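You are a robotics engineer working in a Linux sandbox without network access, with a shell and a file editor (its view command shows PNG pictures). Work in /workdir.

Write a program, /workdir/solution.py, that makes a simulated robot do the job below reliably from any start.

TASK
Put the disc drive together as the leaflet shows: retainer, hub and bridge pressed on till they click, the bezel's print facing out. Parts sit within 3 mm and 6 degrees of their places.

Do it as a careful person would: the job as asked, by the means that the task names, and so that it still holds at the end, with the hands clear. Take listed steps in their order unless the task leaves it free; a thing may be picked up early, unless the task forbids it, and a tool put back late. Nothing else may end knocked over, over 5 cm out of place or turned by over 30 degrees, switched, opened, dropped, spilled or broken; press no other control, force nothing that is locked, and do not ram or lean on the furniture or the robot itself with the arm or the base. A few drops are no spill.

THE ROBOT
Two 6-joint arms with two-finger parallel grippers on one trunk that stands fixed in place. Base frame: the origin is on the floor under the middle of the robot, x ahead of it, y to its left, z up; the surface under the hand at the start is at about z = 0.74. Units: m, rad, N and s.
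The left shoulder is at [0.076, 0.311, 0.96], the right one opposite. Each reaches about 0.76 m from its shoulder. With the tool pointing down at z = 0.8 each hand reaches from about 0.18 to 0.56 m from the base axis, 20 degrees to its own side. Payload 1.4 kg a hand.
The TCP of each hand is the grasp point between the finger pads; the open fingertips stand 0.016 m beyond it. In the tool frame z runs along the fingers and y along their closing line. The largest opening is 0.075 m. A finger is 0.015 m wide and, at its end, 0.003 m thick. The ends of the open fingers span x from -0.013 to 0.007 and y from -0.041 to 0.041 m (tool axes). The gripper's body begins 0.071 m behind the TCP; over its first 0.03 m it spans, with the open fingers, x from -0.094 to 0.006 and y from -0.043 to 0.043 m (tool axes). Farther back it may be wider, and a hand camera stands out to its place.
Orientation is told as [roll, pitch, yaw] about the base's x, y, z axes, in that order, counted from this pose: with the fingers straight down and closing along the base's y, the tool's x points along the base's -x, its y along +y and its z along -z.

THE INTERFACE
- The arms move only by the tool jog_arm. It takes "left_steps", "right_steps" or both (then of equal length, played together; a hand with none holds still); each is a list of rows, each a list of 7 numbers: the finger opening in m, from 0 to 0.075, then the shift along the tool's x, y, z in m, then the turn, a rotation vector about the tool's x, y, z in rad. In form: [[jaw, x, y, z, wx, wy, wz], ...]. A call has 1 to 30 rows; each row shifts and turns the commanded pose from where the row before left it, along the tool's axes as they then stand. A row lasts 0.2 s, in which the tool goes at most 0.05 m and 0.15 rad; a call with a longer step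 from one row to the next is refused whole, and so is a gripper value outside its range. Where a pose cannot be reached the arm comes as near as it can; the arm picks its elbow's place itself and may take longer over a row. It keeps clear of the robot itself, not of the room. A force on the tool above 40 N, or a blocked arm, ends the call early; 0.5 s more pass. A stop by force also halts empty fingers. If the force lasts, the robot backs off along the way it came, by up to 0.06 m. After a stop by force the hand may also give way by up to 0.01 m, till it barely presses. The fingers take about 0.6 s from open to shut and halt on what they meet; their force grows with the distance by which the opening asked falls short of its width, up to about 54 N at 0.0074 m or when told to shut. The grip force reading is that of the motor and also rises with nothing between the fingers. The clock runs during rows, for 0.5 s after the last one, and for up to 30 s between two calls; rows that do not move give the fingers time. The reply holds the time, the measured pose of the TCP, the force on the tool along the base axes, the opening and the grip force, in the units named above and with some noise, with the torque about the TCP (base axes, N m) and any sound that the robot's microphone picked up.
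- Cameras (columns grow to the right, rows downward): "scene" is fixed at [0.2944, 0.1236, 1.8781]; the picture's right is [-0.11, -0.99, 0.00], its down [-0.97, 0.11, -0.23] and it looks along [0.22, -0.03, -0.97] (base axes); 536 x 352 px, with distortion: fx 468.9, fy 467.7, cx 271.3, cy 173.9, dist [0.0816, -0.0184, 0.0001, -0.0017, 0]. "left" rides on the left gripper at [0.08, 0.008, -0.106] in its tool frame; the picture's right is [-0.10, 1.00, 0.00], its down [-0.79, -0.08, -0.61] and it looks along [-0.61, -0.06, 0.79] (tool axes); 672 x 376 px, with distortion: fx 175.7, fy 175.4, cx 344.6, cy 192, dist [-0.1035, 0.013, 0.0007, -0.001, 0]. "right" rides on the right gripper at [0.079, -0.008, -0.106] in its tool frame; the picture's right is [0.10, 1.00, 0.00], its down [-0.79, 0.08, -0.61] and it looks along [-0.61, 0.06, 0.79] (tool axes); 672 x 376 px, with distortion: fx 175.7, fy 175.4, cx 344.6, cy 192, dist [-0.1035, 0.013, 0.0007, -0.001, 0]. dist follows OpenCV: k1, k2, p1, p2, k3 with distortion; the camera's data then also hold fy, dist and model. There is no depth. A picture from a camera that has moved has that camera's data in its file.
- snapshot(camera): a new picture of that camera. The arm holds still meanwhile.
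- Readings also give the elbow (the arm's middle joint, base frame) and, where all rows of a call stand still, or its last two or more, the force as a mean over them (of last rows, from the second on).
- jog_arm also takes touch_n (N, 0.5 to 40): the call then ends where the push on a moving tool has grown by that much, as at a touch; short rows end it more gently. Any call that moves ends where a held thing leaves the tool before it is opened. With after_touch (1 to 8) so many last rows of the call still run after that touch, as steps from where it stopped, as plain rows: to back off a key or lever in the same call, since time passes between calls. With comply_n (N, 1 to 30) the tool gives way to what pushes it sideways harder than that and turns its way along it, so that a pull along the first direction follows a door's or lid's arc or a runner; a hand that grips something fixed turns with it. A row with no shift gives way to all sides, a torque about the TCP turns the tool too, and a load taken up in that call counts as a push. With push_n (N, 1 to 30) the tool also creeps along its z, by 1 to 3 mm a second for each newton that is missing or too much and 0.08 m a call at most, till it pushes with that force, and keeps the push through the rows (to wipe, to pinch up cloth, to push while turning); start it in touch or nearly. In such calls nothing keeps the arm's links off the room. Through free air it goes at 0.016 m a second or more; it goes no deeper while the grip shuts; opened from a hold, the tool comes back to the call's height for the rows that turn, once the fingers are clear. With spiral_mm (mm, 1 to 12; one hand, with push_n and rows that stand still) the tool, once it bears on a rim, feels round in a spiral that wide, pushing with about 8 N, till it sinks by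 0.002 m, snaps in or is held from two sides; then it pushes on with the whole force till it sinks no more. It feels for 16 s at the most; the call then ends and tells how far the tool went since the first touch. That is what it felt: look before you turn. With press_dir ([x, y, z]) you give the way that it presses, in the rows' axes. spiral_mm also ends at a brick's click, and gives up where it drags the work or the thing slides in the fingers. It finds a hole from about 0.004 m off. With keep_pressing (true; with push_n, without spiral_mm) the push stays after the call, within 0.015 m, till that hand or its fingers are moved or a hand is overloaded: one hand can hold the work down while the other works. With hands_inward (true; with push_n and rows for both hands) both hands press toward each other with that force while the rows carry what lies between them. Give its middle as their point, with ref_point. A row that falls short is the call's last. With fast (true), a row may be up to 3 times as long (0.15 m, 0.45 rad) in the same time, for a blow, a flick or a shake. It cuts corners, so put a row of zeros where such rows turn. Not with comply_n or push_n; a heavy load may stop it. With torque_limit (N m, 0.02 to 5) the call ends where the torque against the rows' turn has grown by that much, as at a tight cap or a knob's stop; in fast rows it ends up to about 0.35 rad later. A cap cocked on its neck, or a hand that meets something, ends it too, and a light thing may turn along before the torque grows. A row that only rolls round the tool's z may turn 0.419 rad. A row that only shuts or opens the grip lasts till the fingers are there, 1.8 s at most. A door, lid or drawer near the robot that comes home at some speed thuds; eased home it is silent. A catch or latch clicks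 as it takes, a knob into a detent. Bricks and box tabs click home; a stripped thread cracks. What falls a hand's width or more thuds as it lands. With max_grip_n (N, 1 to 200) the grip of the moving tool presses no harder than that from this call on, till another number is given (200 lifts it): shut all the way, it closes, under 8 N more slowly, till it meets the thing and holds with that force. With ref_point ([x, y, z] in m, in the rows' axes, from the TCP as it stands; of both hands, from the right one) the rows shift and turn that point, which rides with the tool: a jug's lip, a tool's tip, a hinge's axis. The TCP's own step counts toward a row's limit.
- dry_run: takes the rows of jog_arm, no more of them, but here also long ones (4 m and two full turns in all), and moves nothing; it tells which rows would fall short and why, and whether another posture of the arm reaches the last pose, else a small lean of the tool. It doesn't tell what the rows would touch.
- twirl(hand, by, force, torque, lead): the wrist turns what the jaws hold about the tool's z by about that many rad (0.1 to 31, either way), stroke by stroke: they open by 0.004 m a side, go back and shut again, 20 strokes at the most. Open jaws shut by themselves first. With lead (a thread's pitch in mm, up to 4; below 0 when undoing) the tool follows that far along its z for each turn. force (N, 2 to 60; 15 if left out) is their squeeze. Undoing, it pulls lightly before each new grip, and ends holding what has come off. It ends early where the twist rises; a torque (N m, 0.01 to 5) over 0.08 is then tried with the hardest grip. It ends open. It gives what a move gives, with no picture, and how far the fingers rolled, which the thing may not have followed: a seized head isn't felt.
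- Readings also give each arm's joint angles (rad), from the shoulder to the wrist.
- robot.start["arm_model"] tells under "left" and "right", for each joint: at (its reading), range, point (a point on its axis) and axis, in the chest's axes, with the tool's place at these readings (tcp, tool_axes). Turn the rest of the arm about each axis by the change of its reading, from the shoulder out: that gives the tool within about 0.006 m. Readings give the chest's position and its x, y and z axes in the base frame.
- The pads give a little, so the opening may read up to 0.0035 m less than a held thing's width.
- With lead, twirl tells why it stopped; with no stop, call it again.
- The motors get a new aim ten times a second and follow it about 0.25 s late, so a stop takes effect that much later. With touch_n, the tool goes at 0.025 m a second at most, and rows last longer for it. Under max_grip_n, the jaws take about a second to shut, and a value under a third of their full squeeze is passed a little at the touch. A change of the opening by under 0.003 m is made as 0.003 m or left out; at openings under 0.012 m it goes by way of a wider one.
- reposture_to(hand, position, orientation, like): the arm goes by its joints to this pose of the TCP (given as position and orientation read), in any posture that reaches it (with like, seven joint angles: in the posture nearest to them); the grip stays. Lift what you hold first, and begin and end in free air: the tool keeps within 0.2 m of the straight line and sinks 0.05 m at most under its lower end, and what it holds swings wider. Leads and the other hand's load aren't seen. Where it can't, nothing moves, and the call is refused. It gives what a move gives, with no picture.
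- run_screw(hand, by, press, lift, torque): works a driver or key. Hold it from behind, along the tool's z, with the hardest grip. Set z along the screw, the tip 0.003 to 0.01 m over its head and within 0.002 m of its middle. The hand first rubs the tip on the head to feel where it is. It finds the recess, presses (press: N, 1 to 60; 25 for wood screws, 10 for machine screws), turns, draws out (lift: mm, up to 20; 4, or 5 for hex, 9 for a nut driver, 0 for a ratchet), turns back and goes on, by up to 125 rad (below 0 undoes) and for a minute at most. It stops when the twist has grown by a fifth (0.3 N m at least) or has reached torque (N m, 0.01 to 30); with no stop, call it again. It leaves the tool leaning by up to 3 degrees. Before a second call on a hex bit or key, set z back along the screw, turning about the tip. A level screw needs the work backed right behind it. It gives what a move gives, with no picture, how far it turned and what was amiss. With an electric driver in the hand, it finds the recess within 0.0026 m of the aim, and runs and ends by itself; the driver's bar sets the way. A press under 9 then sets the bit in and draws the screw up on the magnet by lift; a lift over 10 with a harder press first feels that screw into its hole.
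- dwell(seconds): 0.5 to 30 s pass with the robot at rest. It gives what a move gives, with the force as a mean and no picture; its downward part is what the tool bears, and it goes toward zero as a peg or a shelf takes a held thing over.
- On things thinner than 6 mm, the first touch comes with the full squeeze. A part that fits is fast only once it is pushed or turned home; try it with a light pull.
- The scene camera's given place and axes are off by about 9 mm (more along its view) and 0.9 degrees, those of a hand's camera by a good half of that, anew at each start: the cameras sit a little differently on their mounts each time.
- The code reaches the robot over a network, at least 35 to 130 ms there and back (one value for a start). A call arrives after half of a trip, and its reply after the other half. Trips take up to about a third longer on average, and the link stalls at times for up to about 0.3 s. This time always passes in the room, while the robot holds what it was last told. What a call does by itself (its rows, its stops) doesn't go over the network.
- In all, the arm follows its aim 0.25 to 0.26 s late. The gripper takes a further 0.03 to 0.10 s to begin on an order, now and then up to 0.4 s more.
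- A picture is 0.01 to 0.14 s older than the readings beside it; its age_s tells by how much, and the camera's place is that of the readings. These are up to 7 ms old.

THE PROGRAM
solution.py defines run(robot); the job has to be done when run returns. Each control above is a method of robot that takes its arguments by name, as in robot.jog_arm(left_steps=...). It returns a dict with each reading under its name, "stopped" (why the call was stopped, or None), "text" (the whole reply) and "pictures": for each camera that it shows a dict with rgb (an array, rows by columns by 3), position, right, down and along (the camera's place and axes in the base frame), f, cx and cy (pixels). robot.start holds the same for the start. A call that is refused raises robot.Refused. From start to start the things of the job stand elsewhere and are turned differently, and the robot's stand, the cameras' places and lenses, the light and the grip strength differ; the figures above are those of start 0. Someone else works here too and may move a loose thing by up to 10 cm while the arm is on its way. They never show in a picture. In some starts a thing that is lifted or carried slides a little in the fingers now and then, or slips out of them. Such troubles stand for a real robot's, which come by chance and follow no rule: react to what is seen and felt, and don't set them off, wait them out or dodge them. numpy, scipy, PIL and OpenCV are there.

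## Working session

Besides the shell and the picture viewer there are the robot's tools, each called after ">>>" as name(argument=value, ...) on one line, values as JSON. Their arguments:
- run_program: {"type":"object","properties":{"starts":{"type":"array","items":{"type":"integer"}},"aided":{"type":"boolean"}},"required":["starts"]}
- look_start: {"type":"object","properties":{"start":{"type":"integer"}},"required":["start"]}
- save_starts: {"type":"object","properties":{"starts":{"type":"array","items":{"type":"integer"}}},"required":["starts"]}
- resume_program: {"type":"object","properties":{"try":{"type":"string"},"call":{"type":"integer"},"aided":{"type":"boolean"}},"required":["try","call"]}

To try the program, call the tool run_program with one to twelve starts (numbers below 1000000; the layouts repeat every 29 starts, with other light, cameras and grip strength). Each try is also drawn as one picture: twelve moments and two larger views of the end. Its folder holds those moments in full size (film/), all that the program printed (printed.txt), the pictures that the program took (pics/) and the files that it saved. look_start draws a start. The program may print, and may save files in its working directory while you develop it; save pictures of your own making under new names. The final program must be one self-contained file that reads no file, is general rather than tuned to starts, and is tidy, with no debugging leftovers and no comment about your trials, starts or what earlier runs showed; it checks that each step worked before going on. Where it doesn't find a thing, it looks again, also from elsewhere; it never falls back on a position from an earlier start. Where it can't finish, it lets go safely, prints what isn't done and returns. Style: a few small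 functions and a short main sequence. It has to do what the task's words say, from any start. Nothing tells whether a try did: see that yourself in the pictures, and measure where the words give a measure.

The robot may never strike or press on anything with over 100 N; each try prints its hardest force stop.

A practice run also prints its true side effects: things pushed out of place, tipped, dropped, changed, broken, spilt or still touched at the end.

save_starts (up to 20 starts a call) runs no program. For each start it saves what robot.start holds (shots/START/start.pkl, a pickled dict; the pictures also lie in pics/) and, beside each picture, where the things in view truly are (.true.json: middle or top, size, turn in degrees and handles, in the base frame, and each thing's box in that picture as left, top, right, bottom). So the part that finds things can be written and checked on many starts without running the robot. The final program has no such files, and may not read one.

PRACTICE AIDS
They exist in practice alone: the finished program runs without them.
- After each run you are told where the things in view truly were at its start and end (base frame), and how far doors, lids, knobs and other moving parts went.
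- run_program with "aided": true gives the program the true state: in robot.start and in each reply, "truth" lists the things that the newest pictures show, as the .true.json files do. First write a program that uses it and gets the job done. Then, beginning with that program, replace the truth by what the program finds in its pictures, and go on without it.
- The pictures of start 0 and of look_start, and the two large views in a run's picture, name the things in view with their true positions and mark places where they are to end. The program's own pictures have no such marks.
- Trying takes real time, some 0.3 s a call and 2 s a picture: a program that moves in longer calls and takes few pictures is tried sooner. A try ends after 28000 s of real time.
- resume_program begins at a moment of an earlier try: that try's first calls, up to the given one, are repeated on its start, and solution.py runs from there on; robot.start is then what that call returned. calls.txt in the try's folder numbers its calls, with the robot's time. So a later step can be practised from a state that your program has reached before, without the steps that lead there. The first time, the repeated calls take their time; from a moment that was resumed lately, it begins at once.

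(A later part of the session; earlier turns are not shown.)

```bash
cd /workdir; cat > solution.py <<'E'
import numpy as np, pickle, time, os, sys
from scipy.spatial.transform import Rotation as Rot
R0=np.diag([-1.,1,-1])
def rot(rpy): return Rot.from_euler('xyz',rpy).as_matrix()@R0
class Arm:
    def __init__(s,robot,side):
        s.r=robot;s.side=side;s.last=robot.start
        s.p=np.array(robot.start[side+'_position']);s.R=rot(robot.start[side+'_orientation']);s.jaw=0.075
    def rows(s,p,R,v=0.04,w=0.12):
        dp=np.array(p)-s.p; rv=Rot.from_matrix(s.R.T@R).as_rotvec()
        n=int(max(1,np.ceil(np.linalg.norm(dp)/v),np.ceil(np.linalg.norm(rv)/w)))
        out=[];Rc=s.R
        for i in range(n):
            out.append([s.jaw,*(Rc.T@dp/n),*(rv/n)]);Rc=Rc@Rot.from_rotvec(rv/n).as_matrix()
        return [[float(x) for x in r] for r in out]
    def go(s,p,R,**k):
        rows=s.rows(p,R)
        s.last=s.r.jog_arm(**{s.side+'_steps':rows},**k)
        s.p=np.array(p);s.R=R
        print('go',p,s.last[s.side+'_position'],s.last[s.side+'_orientation'],s.last['stopped'],list(s.last['pictures']),s.last['clock'],s.last[s.side+'_wrist_force'],s.last[s.side+'_joint angles'])
        return s.last
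def run(robot):
    print(dir(robot),sys.version,os.getcwd(),os.cpu_count())
    print(robot.start.get('truth'))
    L=Arm(robot,'left');R=Arm(robot,'right')
    log=[]
    def snap(c):
        t=time.time();r=robot.snapshot(camera=c);log.append(r);print('snap',time.time()-t,r['clock'] if 'clock' in r else None);return r
    t=time.time()
    r=L.go([0.45,0.15,0.95],rot([0,0,-0.3]));print(r['text'],r.keys(),time.time()-t)
    r=snap('left');print(r['text'],r.keys(),r.get('truth'))
    print(robot.dry_run(left_steps=L.rows([0.65,0.15,0.97],rot([0,-0.6,0]))))
    for y in [0.2,0.1,0.0]:
        L.go([0.62,y,0.87],rot([0,-0.5,0]));snap('left')
        L.go([0.69,y,0.98],rot([0,-0.5,0]));snap('left')
        L.go([0.62,y,0.98],rot([0,-0.5,0]))
    L.go([0.53,0.09,0.86],rot([0,0,0]));snap('left');snap('scene')
    L.go([0.49,0.09,0.82],rot([0,0,0]));snap('left')
    L.go([0.35,0.35,0.95],rot([0,0,0]))
    for y in [-0.08]:
        R.go([0.5,y,0.95],rot([0,-0.5,0]))
        R.go([0.62,y,0.87],rot([0,-0.5,0]));snap('right')
        R.go([0.69,y,0.98],rot([0,-0.5,0]));snap('right')
        R.go([0.62,y,0.98],rot([0,-0.5,0]))
    pickle.dump(log,open('log.pkl','wb'))
E
```

```text
(no output)
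```

>>> run_program(starts=[11], aided=true)

```text
start 11: the program ran to its end; ended at 22 s after 30 calls; force stops 1, the hardest at 40 N; side effects: none; picture: runs/004_start11/film.png
truly, at the start (base frame, m): drive frame middle [0.548, 0.09, 0.768], turned -90.0 degrees; orange damper middle [0.564, 0.189, 0.747], turned 90.0 degrees; orange damper middle [0.358, 0.075, 0.745], turned 178.0 degrees; blue damper middle [0.284, 0.242, 0.745], turned 86.0 degrees; blue damper middle [0.333, 0.125, 0.745], turned -171.0 degrees; white gear middle [0.287, -0.064, 0.747], turned -44.0 degrees; yellow gear middle [0.303, -0.201, 0.747], turned -103.0 degrees; grey gear middle [0.367, 0.003, 0.747], turned -18.0 degrees; laser deck middle [0.579, 0.282, 0.752], turned -64.0 degrees; white disc clamp middle [0.574, -0.216, 0.749], turned 111.0 degrees; front bezel middle [0.641, -0.075, 0.755], turned -92.0 degrees; red gear retainer middle [0.398, 0.223, 0.747], turned 93.0 degrees; black spindle hub middle [0.398, 0.298, 0.748], turned -25.0 degrees; clamp bridge middle [0.549, -0.099, 0.745], turned 76.0 degrees; small red valve middle [0.454, -0.281, 0.784], turned -82.0 degrees; small red valve middle [0.518, -0.281, 0.784], turned -102.0 degrees
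truly, at the end (base frame, m): drive frame middle [0.44, 0.238, 0.768], turned -120.0 degrees; orange damper middle [0.507, 0.294, 0.747], turned 75.0 degrees; orange damper middle [0.358, 0.075, 0.745], turned 178.0 degrees; white gear middle [0.287, -0.064, 0.747], turned -44.0 degrees; grey gear middle [0.367, 0.003, 0.747], turned -18.0 degrees; laser deck middle [0.575, 0.333, 0.752], turned -108.0 degrees; white disc clamp middle [0.574, -0.216, 0.749], turned 111.0 degrees; front bezel middle [0.641, -0.075, 0.755], turned -92.0 degrees; red gear retainer middle [0.32, 0.302, 0.745], turned -122.0 degrees; black spindle hub middle [0.413, 0.356, 0.748], turned -50.0 degrees; clamp bridge middle [0.55, -0.1, 0.745], turned 75.0 degrees; small red valve middle [0.518, -0.281, 0.784], turned -102.0 degrees; blue can capacitor middle [0.582, -0.281, 0.79], turned -84.0 degrees; small red valve middle [0.454, -0.281, 0.784], turned -82.0 degrees; big brown valve middle [0.646, -0.281, 0.803], turned -78.0 degrees; blue can capacitor middle [0.518, -0.345, 0.79], turned -72.0 degrees
20461082458496 None
go [0.62, 0.2, 0.98] [0.5657, 0.2029, 0.8907] [-0.002, -0.483, -0.011] None [] 5.1 [5.9, -0.3, 0.7] [0.204, 0.717, 0.0, 1.232, 0.716, 1.658, 0.171]
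go [0.62, 0.1, 0.87] [0.5644, 0.1077, 0.7979] [0.023, -0.504, -0.028] None [] 6.4 [-10.8, 4.1, 5.1] [0.4, 0.93, 0.0, 1.23, 0.513, 1.77, 0.33]
snap 0.8249623775482178 None
go [0.69, 0.1, 0.98] [0.6309, 0.0918, 0.8852] [-0.038, -0.595, 0.03] None [] 7.6 [-5.2, 3.2, 1.2] [0.377, 1.222, 0.0, 0.351, 1.0, 1.758, 0.34]
snap 0.6977169513702393 None
go [0.62, 0.1, 0.98] [0.5376, 0.1028, 0.8576] [0.016, -0.462, -0.026] None [] 8.7 [7.8, -3.6, 0.4] [0.422, 0.792, 0.0, 1.225, 0.698, 1.758, 0.36]
go [0.62, 0.0, 0.87] [0.5389, 0.006, 0.7595] [0.007, -0.485, -0.025] None [] 10.0 [-10.2, 7.4, 1.3] [0.588, 1.136, 0.0, 0.983, 0.609, 1.829, 0.511]
snap 0.755150556564331 None
go [0.69, 0.0, 0.98] [0.5828, -0.0037, 0.818] [-0.028, -0.537, 0.021] None [] 11.3 [-0.1, -0.1, 0.3] [0.562, 1.375, 0.0, 0.284, 1.007, 1.833, 0.511]
snap 0.7333781719207764 None
go [0.62, 0.0, 0.98] [0.5007, 0.006, 0.7991] [0.021, -0.457, -0.035] None [] 12.3 [8.3, -6.3, 0.9] [0.63, 0.956, 0.0, 1.159, 0.651, 1.84, 0.55]
go [0.53, 0.09, 0.86] [0.4738, 0.0433, 0.7606] [-0.027, -0.295, 0.009] stopped in row 5 (left hand): the force on the tool passed its limit at 40 N (the readings are from after the stop); the commanded pose is now the measured one [] 13.8 [-2.0, 0.6, 0.9] [0.553, 0.942, 0.0, 1.326, 0.607, 1.702, 0.541]
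snap 0.8305618762969971 None
snap 0.5638730525970459 None
go [0.49, 0.09, 0.82] [0.4709, 0.0418, 0.7568] [-0.002, -0.377, -0.005] None [] 14.9 [0.9, -1.7, 17.3] [0.583, 0.899, 0.0, 1.438, 0.483, 1.772, 0.546]
snap 0.7930715084075928 None
go [0.35, 0.35, 0.95] [0.2813, 0.3049, 0.789] [-0.007, -0.319, 0.054] None [] 17.4 [3.6, -0.3, -0.6] [-0.026, 0.019, 0.0, 2.662, 0.141, 1.573, 0.026]
go [0.5, -0.08, 0.95] [0.4858, -0.0771, 0.9511] [0.01, -0.46, 0.0] None [] 18.9 [-8.2, -4.7, -3.4] [0.515, 0.593, 0.0, 1.183, 0.953, 1.782, 0.468]
go [0.62, -0.08, 0.87] [0.6035, -0.0749, 0.8896] [0.007, -0.532, -0.014] None [] 20.3 [-5.0, -1.5, 0.9] [0.424, 1.225, 0.0, 0.3, 1.124, 1.782, 0.384]
snap 1.0258934497833252 None
go [0.69, -0.08, 0.98] [0.6004, -0.0761, 0.8907] [0.002, -0.52, -0.009] None [] 21.1 [-4.1, -1.6, 0.9] [0.424, 1.227, 0.0, 0.29, 1.145, 1.78, 0.38]
snap 0.7206757068634033 None
go [0.62, -0.08, 0.98] [0.5234, -0.0828, 0.8744] [-0.026, -0.448, 0.032] None [] 22.1 [6.5, 4.5, 1.8] [0.473, 0.778, 0.0, 1.178, 0.784, 1.782, 0.405]
```

```bash
cd /workdir; ls -R runs/004_start11 | head -80; head -c 7000 runs/004_start11/printed.txt | cut -c1-900; cat runs/004_start11/calls.txt | cut -c1-200 | head
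```

```text
runs/004_start11:
calls.txt
film
film.png
log.pkl
pics
printed.txt
solution.py

runs/004_start11/film:
00_0s.png
01_0s.png
02_5s.png
03_5s.png
04_10s.png
05_10s.png
06_14s.png
07_14s.png
08_20s.png
09_20s.png
10_22s.png
11_22s.png

runs/004_start11/pics:
000_left.json
000_left.png
000_right.json
000_right.png
000_scene.json
000_scene.png
002_left.json
002_left.png
005_left.json
005_left.png
007_left.json
007_left.png
011_left.json
011_left.png
013_left.json
013_left.png
016_left.json
016_left.png
019_left.json
019_left.png
022_left.json
022_left.png
023_scene.json
023_scene.png
025_left.json
025_left.png
030_right.json
030_right.png
032_right.json
032_right.png
['Refused', '__class__', '__delattr__', '__dict__', '__dir__', '__doc__', '__eq__', '__firstlineno__', '__format__', '__ge__', '__getattr__', '__getattribute__', '__getstate__', '__gt__', '__hash__', '__init__', '__init_subclass__', '__le__', '__lt__', '__module__', '__ne__', '__new__', '__reduce__', '__reduce_ex__', '__repr__', '__setattr__', '__sizeof__', '__static_attributes__', '__str__', '__subclasshook__', '__weakref__', '_answer', '_n', 'start'] 3.13.15 (main, Aug  5 2026, 12:25:43) [GCC 15.3.0] /workdir/runs/004_start11 2
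[{'name': 'drive frame', 'centre': [0.548, 0.09, 0.768], 'size': [0.15, 0.214, 0.054], 'yaw': -90.0, 'tilt': 0, 'foot_top_z': [0.741, 0.795]}, {'name': 'orange damper', 'centre': [0.564, 0.189, 0.747], 'size': [0.014, 0.014, 0.011], 'yaw': 90.0, 'tilt': 0, 'foot_top_z': [0.741, 0.752]}, {'name': 'orange damper', 'centre': [0.358, 0.075, 0.745], 'size': [0.014, 0.014, 0.011], 'yaw': 178.0, 'tilt': 0, 'foot_top_z': [0.74, 0.751]}, {'name': 'blue damper', 'centre': [0.284, 0.242, 0.745], 'size': [0.014, 0.014, 0.011], 'yaw': 86.0, 'tilt': 0, 'foot_top_z': [0.74, 0.751]}, {'name': 'blue damper', 'centre': [0.333, 0.125, 0.745], 'size': [0.014, 0.014, 0.011], 'yaw': -171.0, 'tilt': 0, 'foot_top_z': [0.74, 0.751]}, {'name': 'white gear', 'centre': [0.287, -0.064, 0.747], 'size': [0.033, 0.032, 0.014], 'yaw': -44.0, 'tilt': 0, 'foot_top_z': [0.74, 0.754]}, {'name': 'yellow gear', 'centre': [0.3
go [0.45, 0.15, 0.95] [0.4578, 0.1495, 0.952] [0.002, -0.051, -0.264] None [] 1.2 [-7.5, 3.3, -2.1] [0.354, 0.803, 0.0, 0.806, 1.482, 1.578, 0.091]
clock: 1.2
left_position: [0.4578, 0.1495, 0.952]
left_orientation: [0.002, -0.051, -0.264]
left_wrist_force: [-7.5, 3.3, -2.1]
left_moment: [0.04, -0.05, 0.07]
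left_grip_width: 0.075
left_gripper_force: 0.2
left_joint angles: [0.354, 0.803, 0.0, 0.806, 1.482, 1.578, 0.091]
left_elbow: [0.257, 0.2269, 1.1439]
right_position: [0.3106, -0.123, 0.9817]
right_orientation: [-0.005, -0.014, 0.017]
right_wrist_force: [-1.1, -0.8, -0.1]
right_moment: [0.01, -0.01, -0.02]
right_grip_width: 0.075
right_gripper_force: 0.1
right_joint angles: [0.548, 0.267, 0.0, 1.511, 1.354, 1.583, 0.531]
right_elbow: [0.1372, -0.2532, 1.2151]
left joints allow a turn about the tool's z of: [2.094, -1.92]
chest position: [0.0, -0.0001, 0.9601]
chest axes: [[1.0, 0.0, 0.0], [0.0, 1.0, 0.0], [0.0, 0.0, 1.0]] dict_keys(['stopped', 'text', 'clock', 'left_position', 'left_orientation', 'left_wrist_force', 'left_moment', 'left_grip_width', 'left_gripper_force', 'left_joint angles', 'left_elbow', 'right_position', 'right_orientation', 'right_wrist_force', 'right_moment', 'right_grip_width', 'right_gripper_force', 'right_joint angles', 'right_elbow', "left joints allow a turn about the tool's z of", 'chest position', 'chest axes', 'truth', 'pictures']) 0.8980526924133301
snap 0.8385717868804932 None
taken dict_keys(['stopped', 'text', 'taken', 'truth', 'pictures']) [{'name': 'drive frame', 'centre': [0.548, 0.09, 0.768], 'size': [0.15, 0.214, 0.054], 'yaw': -90.0, 'tilt': 0, 'foot_top_z': [0.741, 0.795]}, {'name': 'orange damper', 'centre': [0.564, 0.189, 0.747], 'size': [0.014, 0.014, 0.011], 'yaw': 90.0, 'tilt': 0, 'foot_top_z': [0.741, 0.752]}, {'name': 'orange damper', 'centre': [0.358, 0.075, 0.745], 'size': [0.014, 0.014, 0.011], 'yaw': 178.0, 'tilt': 0, 'foot_top_z': [0.74, 0.751]}, {'name': 'blue damper', 'centre': [0.284, 0.242, 0.745], 'size': [0.014, 0.014, 0.011], 'yaw': 86.0, 'tilt': 0, 'foot_top_z': [0.74, 0.751]}, {'name': 'blue damper', 'centre': [0.333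, 0.125, 0.745], 'size': [0.014, 0.014, 0.011], 'yaw': -171.0, 'tilt': 0, 'foot_top_z': [0.74, 0.751]}, {'name': 'white gear', 'centre': [0.287, -0.064, 0.747], 'size': [0.033, 0.032, 0.014], 'yaw': -44.0, 'tilt': 0, '
{'stopped': None, 'text': 'left hand would fall short: row 3, 4, 5, 6 (row 3: joint 4 at its end (1 is at the shoulder); short by 0.024 m and 0.07 rad; no clear posture reaches the last pose from here; it does with the tool turned by [0.0, -0.262, 0.0] rad about the base axes)', 'left hand would fall short': 'row 3, 4, 5, 6 (row
1 1.2 s jog_arm
2 1.2 s snapshot
3 1.3 s dry_run
4 3.0 s jog_arm
5 3.1 s snapshot
6 3.9 s jog_arm
7 3.9 s snapshot
8 5.1 s jog_arm
9 6.4 s jog_arm
10 6.5 s snapshot
```

View /workdir/runs/004_start11/film.png

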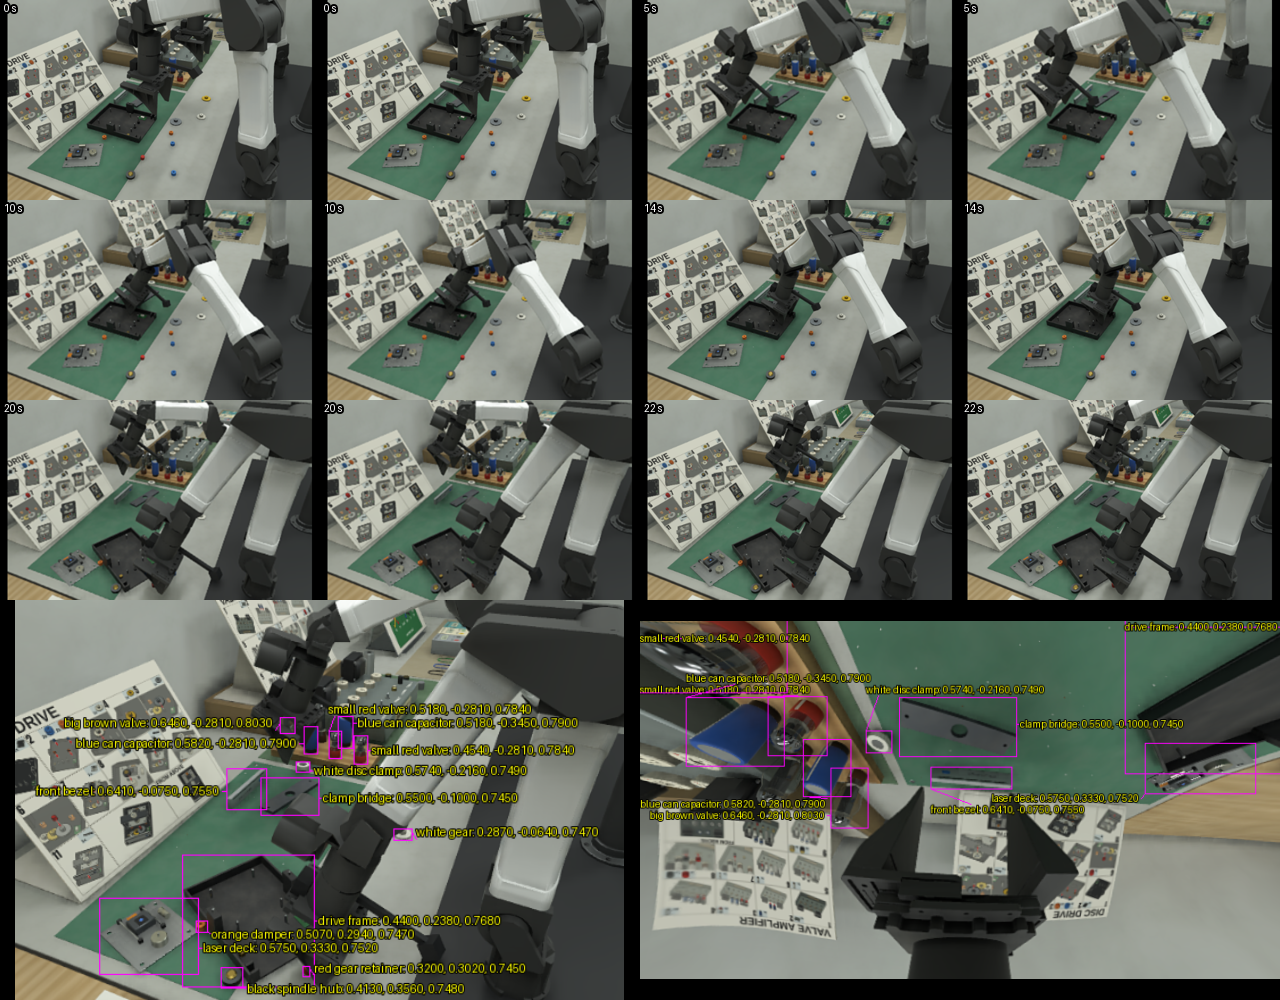

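```bash
cd /workdir; python3 -c "
import cv2,numpy as np
ims=[cv2.imread(f'runs/004_start11/pics/{n}_left.png')[::-1,::-1] for n in ['002','005','007','011','013','016']]
cv2.imwrite('v/b.png',np.vstack([np.hstack(ims[i*2:i*2+2]) for i in range(3)]))
"
```

```text
(no output)
```

View /workdir/v/b.png

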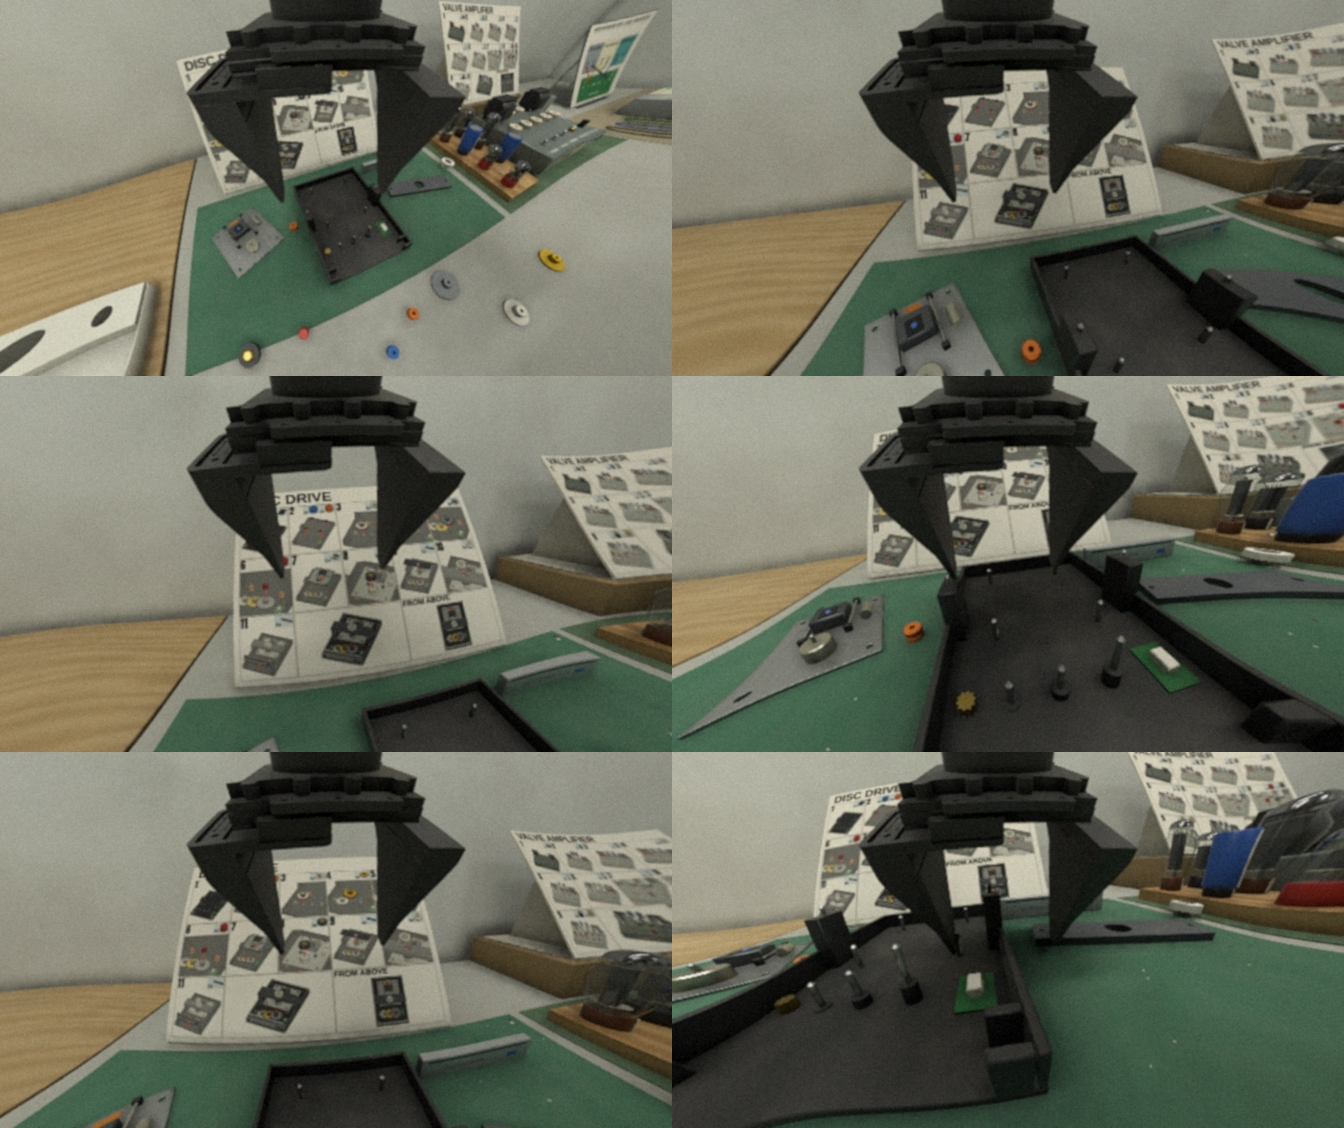

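```bash
cd /workdir; cat > kin.py <<'E'
import numpy as np
from scipy.spatial.transform import Rotation as Rot
R0=np.diag([-1.,1,-1])
def rot(rpy): return Rot.from_euler('xyz',rpy).as_matrix()@R0
def rv(v):
    a=np.linalg.norm(v)
    if a<1e-12: return np.eye(3)
    x,y,z=np.asarray(v)/a;K=np.array([[0,-z,y],[z,0,-x],[-y,x,0]])
    return np.eye(3)+np.sin(a)*K+(1-np.cos(a))*K@K
J=[0,1,3,4,5,6]
class Kin:
    def __init__(s,start,side):
        m=start['arm_model'][side];c=np.array(start['chest position'])
        s.at=np.array(m['at'])[J];s.lim=np.array(m['range'])[J];s.pt=np.array(m['point'])[J]+c;s.ax=np.array(m['axis'])[J]
        s.ax/=np.linalg.norm(s.ax,axis=1)[:,None]
        s.tcp=np.array(m['tcp'])+c;s.R=np.array(m['tool_axes']).T
    def fk(s,q,full=False):
        R=np.eye(3);t=np.zeros(3);A=[];P=[]
        for a,p,d in zip(s.ax,s.pt,q-s.at):
            A.append(R@a);P.append(R@p+t)
            r=rv(a*d);t=t+R@(p-r@p);R=R@r
        p=R@s.tcp+t
        if full: return p,R@s.R,np.array(A),np.array(P)
        return p,R@s.R
    def ik(s,p,R,q):
        q=np.array(q,float)
        for i in range(60):
            pp,RR,A,P=s.fk(q,True)
            e=np.r_[p-pp,0.2*Rot.from_matrix(R@RR.T).as_rotvec()]
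            if np.linalg.norm(e)<1e-5:break
            Jm=np.vstack([np.cross(A,pp-P).T,0.2*A.T])
            d=np.linalg.solve(Jm.T@Jm+1e-5*np.eye(6),Jm.T@e)
            q=np.clip(q+d*min(1,0.4/np.abs(d).max()),s.lim[:,0],s.lim[:,1])
        return q,np.linalg.norm(e)
E
python3 -c "
from kin import *
import pickle
np.set_printoptions(precision=4,suppress=True,linewidth=150)
for s in [0,11]:
  d=pickle.load(open(f'shots/{s}/start.pkl','rb'))
  for side in ['left','right']:
    k=Kin(d,side)
    print(np.abs(k.R-rot(d[side+'_orientation'])).max(),np.abs(k.R.T-rot(d[side+'_orientation'])).max())
    p,R,A,P=k.fk(np.array([0,0,np.pi/2,np.pi/2,np.pi/2,0]),True)
    if s==0:print(p,R,np.c_[A,P],sep='\n')
k=Kin(d,'left')
print(k.fk(np.array([0.354, 0.803, 0.806, 1.482, 1.578, 0.091])))
for z in [0.755,0.78,0.80,0.83,0.86,0.9,0.95,1.0]:
  out=[]
  for pitch in [0.2,0,-0.1,-0.2,-0.3,-0.4,-0.5,-0.6,-0.8,-1.0]:
    ok=[r for r in np.arange(0.05,0.8,0.01) if k.ik(np.array([0.06+r,0.3,z]),rot([0,pitch,0]),[0,0.6,1.2,1,1.57,0])[1]<1e-4]
    out.append(f'{pitch}:{min(ok):.2f}-{max(ok):.2f}' if ok else '-')
  print(z,*out)
"
```

```text
0.0009006666533334599 0.019699833334166663
[0.2809 0.3001 1.0436]
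[[-1.     -0.0001 -0.0001]
 [ 0.      1.     -0.    ]
 [ 0.0001 -0.     -1.    ]]
[[ 0.      0.     -1.      0.0599  0.3     0.919 ]
 [-0.      1.      0.      0.0799  0.3     0.9599]
 [-0.      1.      0.      0.0799  0.3     1.2239]
 [-0.      1.     -0.      0.3249  0.3     1.2839]
 [ 1.      0.     -0.      0.3644  0.3     1.2099]
 [ 0.0001  0.      1.      0.3249  0.3     1.1746]]
0.00049754611921537 0.0383372531745549
[ 0.2808 -0.3     1.0436]
[[-1.      0.0001 -0.    ]
 [ 0.0001  1.     -0.    ]
 [ 0.0001 -0.0001 -1.    ]]
[[ 0.      0.      1.      0.0599 -0.3     0.919 ]
 [ 0.0001  1.      0.      0.0799 -0.3     0.9599]
 [ 0.0001  1.      0.      0.0798 -0.3     1.2239]
 [ 0.0001  1.      0.      0.3249 -0.3     1.2839]
 [-1.      0.      0.0001  0.3645 -0.3     1.2099]
 [-0.     -0.     -1.      0.3249 -0.3     1.1746]]
0.0010999986666669337 0.0029999986666669337
0.0009219776517925184 0.02499971200207359
(array([0.4581, 0.1497, 0.9518]), array([[-0.9644,  0.2598,  0.0499],
       [ 0.2596,  0.9656, -0.0108],
       [-0.0509,  0.0025, -0.9987]]))
0.755 0.2:0.05-0.44 0:0.06-0.49 -0.1:0.08-0.51 -0.2:0.10-0.53 -0.3:0.13-0.56 -0.4:0.16-0.58 -0.5:0.18-0.61 -0.6:0.21-0.63 -0.8:0.25-0.67 -1.0:0.30-0.71
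0.78 0.2:0.05-0.44 0:0.05-0.48 -0.1:0.06-0.51 -0.2:0.09-0.53 -0.3:0.11-0.56 -0.4:0.14-0.58 -0.5:0.17-0.61 -0.6:0.20-0.63 -0.8:0.25-0.67 -1.0:0.29-0.71
0.8 0.2:0.05-0.43 0:0.05-0.48 -0.1:0.05-0.50 -0.2:0.05-0.53 -0.3:0.07-0.55 -0.4:0.11-0.58 -0.5:0.15-0.60 -0.6:0.18-0.63 -0.8:0.24-0.67 -1.0:0.29-0.71
0.83 0.2:0.05-0.42 0:0.05-0.48 -0.1:0.05-0.50 -0.2:0.05-0.52 -0.3:0.05-0.55 -0.4:0.05-0.57 -0.5:0.07-0.60 -0.6:0.10-0.62 -0.8:0.22-0.67 -1.0:0.28-0.71
0.86 0.2:0.05-0.41 0:0.05-0.47 -0.1:0.05-0.49 -0.2:0.05-0.52 -0.3:0.05-0.54 -0.4:0.05-0.57 -0.5:0.06-0.59 -0.6:0.09-0.62 -0.8:0.14-0.66 -1.0:0.26-0.71
0.9 0.2:0.05-0.38 0:0.05-0.45 -0.1:0.05-0.48 -0.2:0.05-0.50 -0.3:0.05-0.53 -0.4:0.05-0.55 -0.5:0.05-0.58 -0.6:0.06-0.60 -0.8:0.12-0.65 -1.0:0.17-0.70
0.95 0.2:0.05-0.33 0:0.05-0.41 -0.1:0.05-0.45 -0.2:0.05-0.48 -0.3:0.05-0.51 -0.4:0.05-0.53 -0.5:0.05-0.56 -0.6:0.05-0.58 -0.8:0.08-0.64 -1.0:0.14-0.69
1.0 - 0:0.10-0.35 -0.1:0.08-0.40 -0.2:0.07-0.44 -0.3:0.06-0.47 -0.4:0.06-0.50 -0.5:0.05-0.53 -0.6:0.05-0.56 -0.8:0.05-0.61 -1.0:0.10-0.67
```

```bash
cd /workdir; cat > cam.py <<'E'
import numpy as np,cv2,json
class Cam:
    def __init__(s,d):
        s.p=np.array(d['position'],float);s.R=np.array([d['right'],d['down'],d['along']],float).T
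        u,_,v=np.linalg.svd(s.R);s.R=u@v
        s.K=np.array([[d['f'],0,d['cx']],[0,d['fy'],d['cy']],[0,0,1.]]);s.d=np.array(d['dist'],float);s.rgb=d.get('rgb')
    def proj(s,P):
        Q=(np.atleast_2d(P)-s.p)@s.R
        return cv2.projectPoints(Q,np.zeros(3),np.zeros(3),s.K,s.d)[0][:,0]
    def ray(s,uv):
        n=cv2.undistortPointsIter(np.array(uv,float).reshape(-1,1,2),s.K,s.d,None,None,(3,100,1e-8))[:,0]
        r=np.c_[n,np.ones(len(n))]@s.R.T
        return r/np.linalg.norm(r,axis=1)[:,None]
    def onz(s,uv,z):
        r=s.ray(uv);return s.p+r*((z-s.p[2])/r[:,2])[:,None]
def tri(obs):
    A=np.zeros((3,3));b=np.zeros(3)
    for c,uv in obs:
        r=c.ray(uv)[0];M=np.eye(3)-np.outer(r,r);A+=M;b+=M@c.p
    return np.linalg.solve(A,b)
E
python3 -c "
from cam import *
L=lambda f:Cam(json.load(open(f)))
s=L('shots/11/pics/000_scene.json');a=L('runs/004_start11/pics/007_left.json');b=L('runs/004_start11/pics/002_left.json');c=L('runs/004_start11/pics/016_left.json')
f=lambda u,v:(671-u,375-v)
print(a.onz([f(235,686-376),f(507,646-376)],0.74))
print(b.onz([f(222,193)],0.74))
print(tri([(b,f(177,60)),(c,f(828-672,797-752))]))
"

```

```text
[[ 0.66627028  0.3126352   0.74      ]
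 [ 0.66371307 -0.08034219  0.74      ]]
[[0.68435407 0.32605099 0.74      ]]
[0.86818607 0.33299893 0.97706534]
```

```bash
cd /workdir; cat kin.py > base0.py; cat >> base0.py <<'E'
import pickle,time
np.set_printoptions(precision=4,suppress=True,linewidth=150)
class Arm:
    def __init__(s,robot,side):
        s.r=robot;s.side=side;s.last=robot.start;s.k=Kin(robot.start,side)
        s.p=np.array(robot.start[side+'_position']);s.R=rot(robot.start[side+'_orientation']);s.jaw=0.075
    def rd(s,n): return np.array(s.last[s.side+'_'+n])
    def rows(s,p,R,v=0.04,w=0.12):
        dp=np.array(p)-s.p; rv=Rot.from_matrix(s.R.T@R).as_rotvec()
        n=int(max(1,np.ceil(np.linalg.norm(dp)/v),np.ceil(np.linalg.norm(rv)/w)))
        out=[];Rc=s.R
        for i in range(n):
            out.append([s.jaw,*(Rc.T@dp/n),*(rv/n)]);Rc=Rc@Rot.from_rotvec(rv/n).as_matrix()
        return [[float(x) for x in r] for r in out]
    def go(s,p,R,still=0,v=0.04,quiet=False,**k):
        q,e=s.k.ik(np.array(p),R,s.rd('joint angles')[J])
        if e>1e-3: print('unreachable',p);return None
        rows=s.rows(p,R,v)+[[s.jaw,0,0,0,0,0,0]]*still
        s.last=s.r.jog_arm(**{s.side+'_steps':rows},**k)
        s.p=np.array(p);s.R=R
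        if not quiet: print('go',s.p,'err',1000*(s.rd('position')-s.p),'dq',1000*(s.rd('joint angles')[J]-q).round(3),s.last['stopped'],s.last['clock'],s.rd('wrist_force'),s.rd('grip_width'))
        if s.last['stopped']: s.p=s.rd('position');s.R=rot(s.rd('orientation'))
        return s.last
E
cp base0.py solution.py; cat >> solution.py <<'E'
def run(robot):
    L=Arm(robot,'left');R=Arm(robot,'right')
    R.go([0.3,-0.35,0.97],rot([0,0,0]))
    log=[]
    def snap(a):
        r=robot.snapshot(camera=a.side);log.append((a.side,a.last,r));return r
    L.go([0.55,0.25,0.92],rot([0,-1.0,0]))
    for x,z,ys in [(0.68,0.87,[0.28,0.2,0.12,0.04,-0.02]),(0.715,0.94,[0.04,0.08,0.12,0.2,0.28]),(0.735,1.0,[0.28,0.2,0.12,0.08])]:
        for y in ys:
            for dx in np.arange(0,0.1,0.01):
                p=np.array([x-dx,y,z]);Rr=rot([0,-1.2,np.arctan2(y-0.3,x-0.06)])
                q,e=L.k.ik(p,Rr,L.rd('joint angles')[J])
                if e<1e-4 and q[2]>0.5:break
            L.go(p,Rr,still=2);snap(L)
    pickle.dump(log,open('log.pkl','wb'))
E
```

```text
(no output)
```

>>> run_program(starts=[11,5])

```text
start 11: the program ran to its end; ended at 25 s after 30 calls; force stops 0; side effects: none; picture: runs/005_start11/film.png
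truly, at the start (base frame, m): drive frame middle [0.548, 0.09, 0.768], turned -90.0 degrees; orange damper middle [0.564, 0.189, 0.747], turned 90.0 degrees; orange damper middle [0.358, 0.075, 0.745], turned 178.0 degrees; blue damper middle [0.284, 0.242, 0.745], turned 86.0 degrees; blue damper middle [0.333, 0.125, 0.745], turned -171.0 degrees; white gear middle [0.287, -0.064, 0.747], turned -44.0 degrees; yellow gear middle [0.303, -0.201, 0.747], turned -103.0 degrees; grey gear middle [0.367, 0.003, 0.747], turned -18.0 degrees; laser deck middle [0.579, 0.282, 0.752], turned -64.0 degrees; white disc clamp middle [0.574, -0.216, 0.749], turned 111.0 degrees; front bezel middle [0.641, -0.075, 0.755], turned -92.0 degrees; red gear retainer middle [0.398, 0.223, 0.747], turned 93.0 degrees; black spindle hub middle [0.398, 0.298, 0.748], turned -25.0 degrees; clamp bridge middle [0.549, -0.099, 0.745], turned 76.0 degrees; small red valve middle [0.454, -0.281, 0.784], turned -82.0 degrees; small red valve middle [0.518, -0.281, 0.784], turned -102.0 degrees
truly, at the end (base frame, m): drive frame middle [0.548, 0.09, 0.768], turned -90.0 degrees; orange damper middle [0.564, 0.189, 0.747], turned 90.0 degrees; orange damper middle [0.358, 0.075, 0.745], turned 178.0 degrees; blue damper middle [0.284, 0.242, 0.745], turned 86.0 degrees; blue damper middle [0.333, 0.125, 0.745], turned -171.0 degrees; white gear middle [0.287, -0.064, 0.747], turned -44.0 degrees; yellow gear middle [0.303, -0.201, 0.747], turned -103.0 degrees; grey gear middle [0.367, 0.003, 0.747], turned -18.0 degrees; laser deck middle [0.579, 0.282, 0.752], turned -64.0 degrees; white disc clamp middle [0.574, -0.216, 0.749], turned 111.0 degrees; front bezel middle [0.641, -0.075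, 0.755], turned -92.0 degrees; red gear retainer middle [0.398, 0.223, 0.747], turned 93.0 degrees; black spindle hub middle [0.398, 0.298, 0.748], turned -25.0 degrees; clamp bridge middle [0.549, -0.099, 0.745], turned 76.0 degrees; leaflet middle [0.807, 0.111, 0.873], turned -92.0 degrees; small red valve middle [0.454, -0.281, 0.784], turned -82.0 degrees
go [ 0.3  -0.35  0.97] err [-0.2  1.4  0.5] dq [10.  6. -7.  8. 21. 45.] None 1.8 [ 4.3 -1.3  1.8] 0.075
go [0.55 0.25 0.92] err [-6.7 -3.9  2.6] dq [  7. -17. -18.  74.  -3.  21.] None 4.2 [ 0.5 -0.4  2.8] 0.075
go [0.68 0.28 0.87] err [-6.6 -1.  -0.8] dq [  5. -20.  17.  26.   9.   7.] None 5.9 [-9.5 -0.8  0.6] 0.075
go [0.68 0.2  0.87] err [-1.2  0.7  6.8] dq [  1. -17.  11.  -1.   5.  10.] None 7.6 [-9.6  1.6  0.9] 0.075
go [0.68 0.12 0.87] err [-1.   1.4  8.1] dq [ -1. -21.  18. -13.   3.  12.] None 9.2 [-11.1   3.8   1.4] 0.075
go [0.68 0.04 0.87] err [-1.9 -2.  10.2] dq [  4. -24.  21. -15.   0.  10.] None 10.7 [-11.1   4.4   0.9] 0.075
go [ 0.68 -0.02  0.87] err [-3.3 -1.7 11.9] dq [  4. -35.  35. -19.   0.  12.] None 12.1 [-13.4   6.3   0.9] 0.075
go [0.715 0.04  0.94 ] err [ -2.3   0.7 -25.7] dq [ -1.  26.  22. -16.   2.  10.] None 13.7 [-2.1  1.3 -3.2] 0.075
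go [0.715 0.08  0.94 ] err [ -1.1   0.8 -23.6] dq [ -1.  40. -14.  17.   2.   9.] None 14.9 [15.  -4.4 -1.5] 0.075
go [0.715 0.12  0.94 ] err [ -0.4   0.2 -22.2] dq [  1.  39. -15.  15.   3.   7.] None 16.2 [14.3 -3.8 -1.1] 0.075
go [0.715 0.2   0.94 ] err [  0.    0.6 -20.3] dq [  1.  38. -15.  15.   3.   5.] None 17.8 [12.9 -1.7 -1.8] 0.075
go [0.715 0.28  0.94 ] err [ -0.5   1.4 -20. ] dq [ -0.  37. -17.  21.   5.   3.] None 19.4 [11.8 -0.4 -1.4] 0.075
go [0.735 0.28  1.   ] err [ -0.5   2.  -10.7] dq [ -1.   4.  28. -24.   5.   3.] None 20.8 [-3.1  0.6 -2.9] 0.075
go [0.735 0.2   1.   ] err [-3.1  1.8  9.7] dq [ -2. -32.  31. -15.   2.   5.] None 22.4 [-15.8   2.5  -3.2] 0.075
go [0.735 0.12  1.   ] err [-2.8  3.5  9.1] dq [ -3. -40.  56. -31.  -2.   7.] None 24.1 [-16.5   4.1  -3.3] 0.075
go [0.735 0.08  1.   ] err [-2.3  1.9 14.4] dq [ -3. -52.  65. -40.  -2.   9.] None 25.3 [-12.9   4.5  -2.9] 0.075

start 5: the program ran to its end; ended at 27 s after 30 calls; force stops 0; side effects: none; picture: runs/005_start5/film.png
truly, at the start (base frame, m): drive frame middle [0.554, 0.147, 0.768], turned -93.0 degrees; orange damper middle [0.463, 0.334, 0.747], turned -170.0 degrees; orange damper middle [0.42, 0.033, 0.747], turned 4.0 degrees; blue damper middle [0.496, 0.018, 0.747], turned -105.0 degrees; blue damper middle [0.417, 0.435, 0.747], turned -149.0 degrees; white gear middle [0.619, -0.124, 0.748], turned -97.0 degrees; yellow gear middle [0.388, -0.127, 0.748], turned 108.0 degrees; grey gear middle [0.31, 0.013, 0.747], turned -18.0 degrees; laser deck middle [0.598, 0.37, 0.752], turned 86.0 degrees; white disc clamp middle [0.291, -0.103, 0.748], turned -14.0 degrees; front bezel middle [0.459, -0.069, 0.755], turned 88.0 degrees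; red gear retainer middle [0.397, 0.207, 0.747], turned -86.0 degrees; black spindle hub middle [0.468, 0.409, 0.748], turned 132.0 degrees; clamp bridge middle [0.612, -0.032, 0.745], turned -173.0 degrees; small red valve middle [0.454, -0.231, 0.784], turned -82.0 degrees; small red valve middle [0.518, -0.231, 0.784], turned -102.0 degrees
truly, at the end (base frame, m): drive frame middle [0.554, 0.147, 0.768], turned -93.0 degrees; orange damper middle [0.463, 0.334, 0.747], turned -170.0 degrees; orange damper middle [0.42, 0.033, 0.747], turned 4.0 degrees; blue damper middle [0.496, 0.018, 0.747], turned -105.0 degrees; blue damper middle [0.417, 0.435, 0.747], turned -149.0 degrees; white gear middle [0.619, -0.124, 0.748], turned -97.0 degrees; yellow gear middle [0.388, -0.127, 0.748], turned 108.0 degrees; grey gear middle [0.31, 0.013, 0.747], turned -18.0 degrees; laser deck middle [0.598, 0.37, 0.752], turned 86.0 degrees; white disc clamp middle [0.291, -0.103, 0.748], turned -14.0 degrees; front bezel middle [0.459, -0.069, 0.755], turned 88.0 degrees; red gear retainer middle [0.397, 0.207, 0.747], turned -86.0 degrees; black spindle hub middle [0.468, 0.409, 0.748], turned 132.0 degrees; clamp bridge middle [0.612, -0.032, 0.745], turned -173.0 degrees; leaflet middle [0.808, 0.219, 0.873], turned -89.0 degrees; small red valve middle [0.454, -0.231, 0.784], turned -82.0 degrees
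go [ 0.3  -0.35  0.97] err [ 4.7  0.4 -2.9] dq [  3.  23. -14.  -6.   5.  33.] None 2.0 [ 4.7 -0.2  0.5] 0.0749
go [0.55 0.25 0.92] err [-9.8 -5.6 -0.9] dq [  7. -18.  -7.  72. -16.  19.] None 4.4 [-0.1 -1.   2.4] 0.0749
go [0.68 0.28 0.87] err [-5.9 -0.2 -0.5] dq [  3. -21.  15.  27.  12.  12.] None 6.2 [-6.3 -1.1  2.1] 0.0749
go [0.68 0.2  0.87] err [-3.   3.9  8.8] dq [ -5. -31.  23.  -1.   7.   9.] None 7.9 [-7.5  0.9  2.1] 0.0749
go [0.68 0.12 0.87] err [-0.4  2.  12.8] dq [ -2. -31.  22. -17.   5.  10.] None 9.6 [-10.2   2.9   0.9] 0.0749
go [0.68 0.04 0.87] err [ 0.1 -1.6 13.4] dq [  3. -25.  13. -13.   3.  12.] None 11.2 [-10.7   4.8   1.7] 0.0749
go [ 0.68 -0.02  0.87] err [ 0.6 -1.4 14.6] dq [  2. -28.  14. -16.   3.  10.] None 12.7 [-12.8   6.5   2. ] 0.0749
go [0.715 0.04  0.94 ] err [ -0.8   1.5 -24.3] dq [ -3.  28.  23. -25.   2.  10.] None 14.4 [-1.3  0.1 -2.5] 0.0749
go [0.715 0.08  0.94 ] err [ -1.3  -0.9 -25.9] dq [  2.  44. -20.  23.   3.   9.] None 15.8 [14.1 -4.  -0.7] 0.0749
go [0.715 0.12  0.94 ] err [ -0.9   1.4 -24.9] dq [ -1.  41. -12.  16.   3.   9.] None 17.1 [13.2 -4.2 -1.1] 0.0749
go [0.715 0.2   0.94 ] err [ -0.9   0.8 -24.4] dq [  0.  42. -18.  27.   7.   7.] None 18.8 [12.  -1.9 -1.5] 0.0749
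go [0.715 0.28  0.94 ] err [ -1.2   0.1 -23. ] dq [  0.  37. -11.  16.   9.   7.] None 20.5 [11.9 -1.3 -1.1] 0.0749
go [0.735 0.28  1.   ] err [ 0.3  0.6 -6.4] dq [  0.   1.  23. -27.   7.   5.] None 22.1 [-3.5 -0.1 -1.5] 0.0749
go [0.735 0.2   1.   ] err [-1.8  1.4 13. ] dq [ -0. -31.  24. -20.   5.   7.] None 23.9 [-15.3   2.5  -2.3] 0.0749
go [0.735 0.12  1.   ] err [-1.2  1.4 13.3] dq [ -1. -29.  22. -14.   3.   9.] None 25.6 [-16.1   4.8  -3.9] 0.0749
go [0.735 0.08  1.   ] err [-0.6  0.7 17.6] dq [ -1. -36.  25. -21.   2.   9.] None 26.9 [-13.4   4.2  -2.8] 0.0749
```

```bash
ls /workdir/runs
```

```text
002_start1
004_start11
005_start11
005_start5
```

```bash
cd /workdir; python3 -c "
import cv2,numpy as np,glob
fs=sorted(glob.glob('runs/005_start5/pics/*left.png'))[1:]
print(len(fs))
ims=[cv2.imread(f)[::-1,::-1] for f in [fs[0],fs[2],fs[7],fs[9],fs[10],fs[12]]]
cv2.imwrite('v/b.png',np.vstack([np.hstack(ims[i*2:i*2+2]) for i in range(3)]))
"
```

```text
14
```

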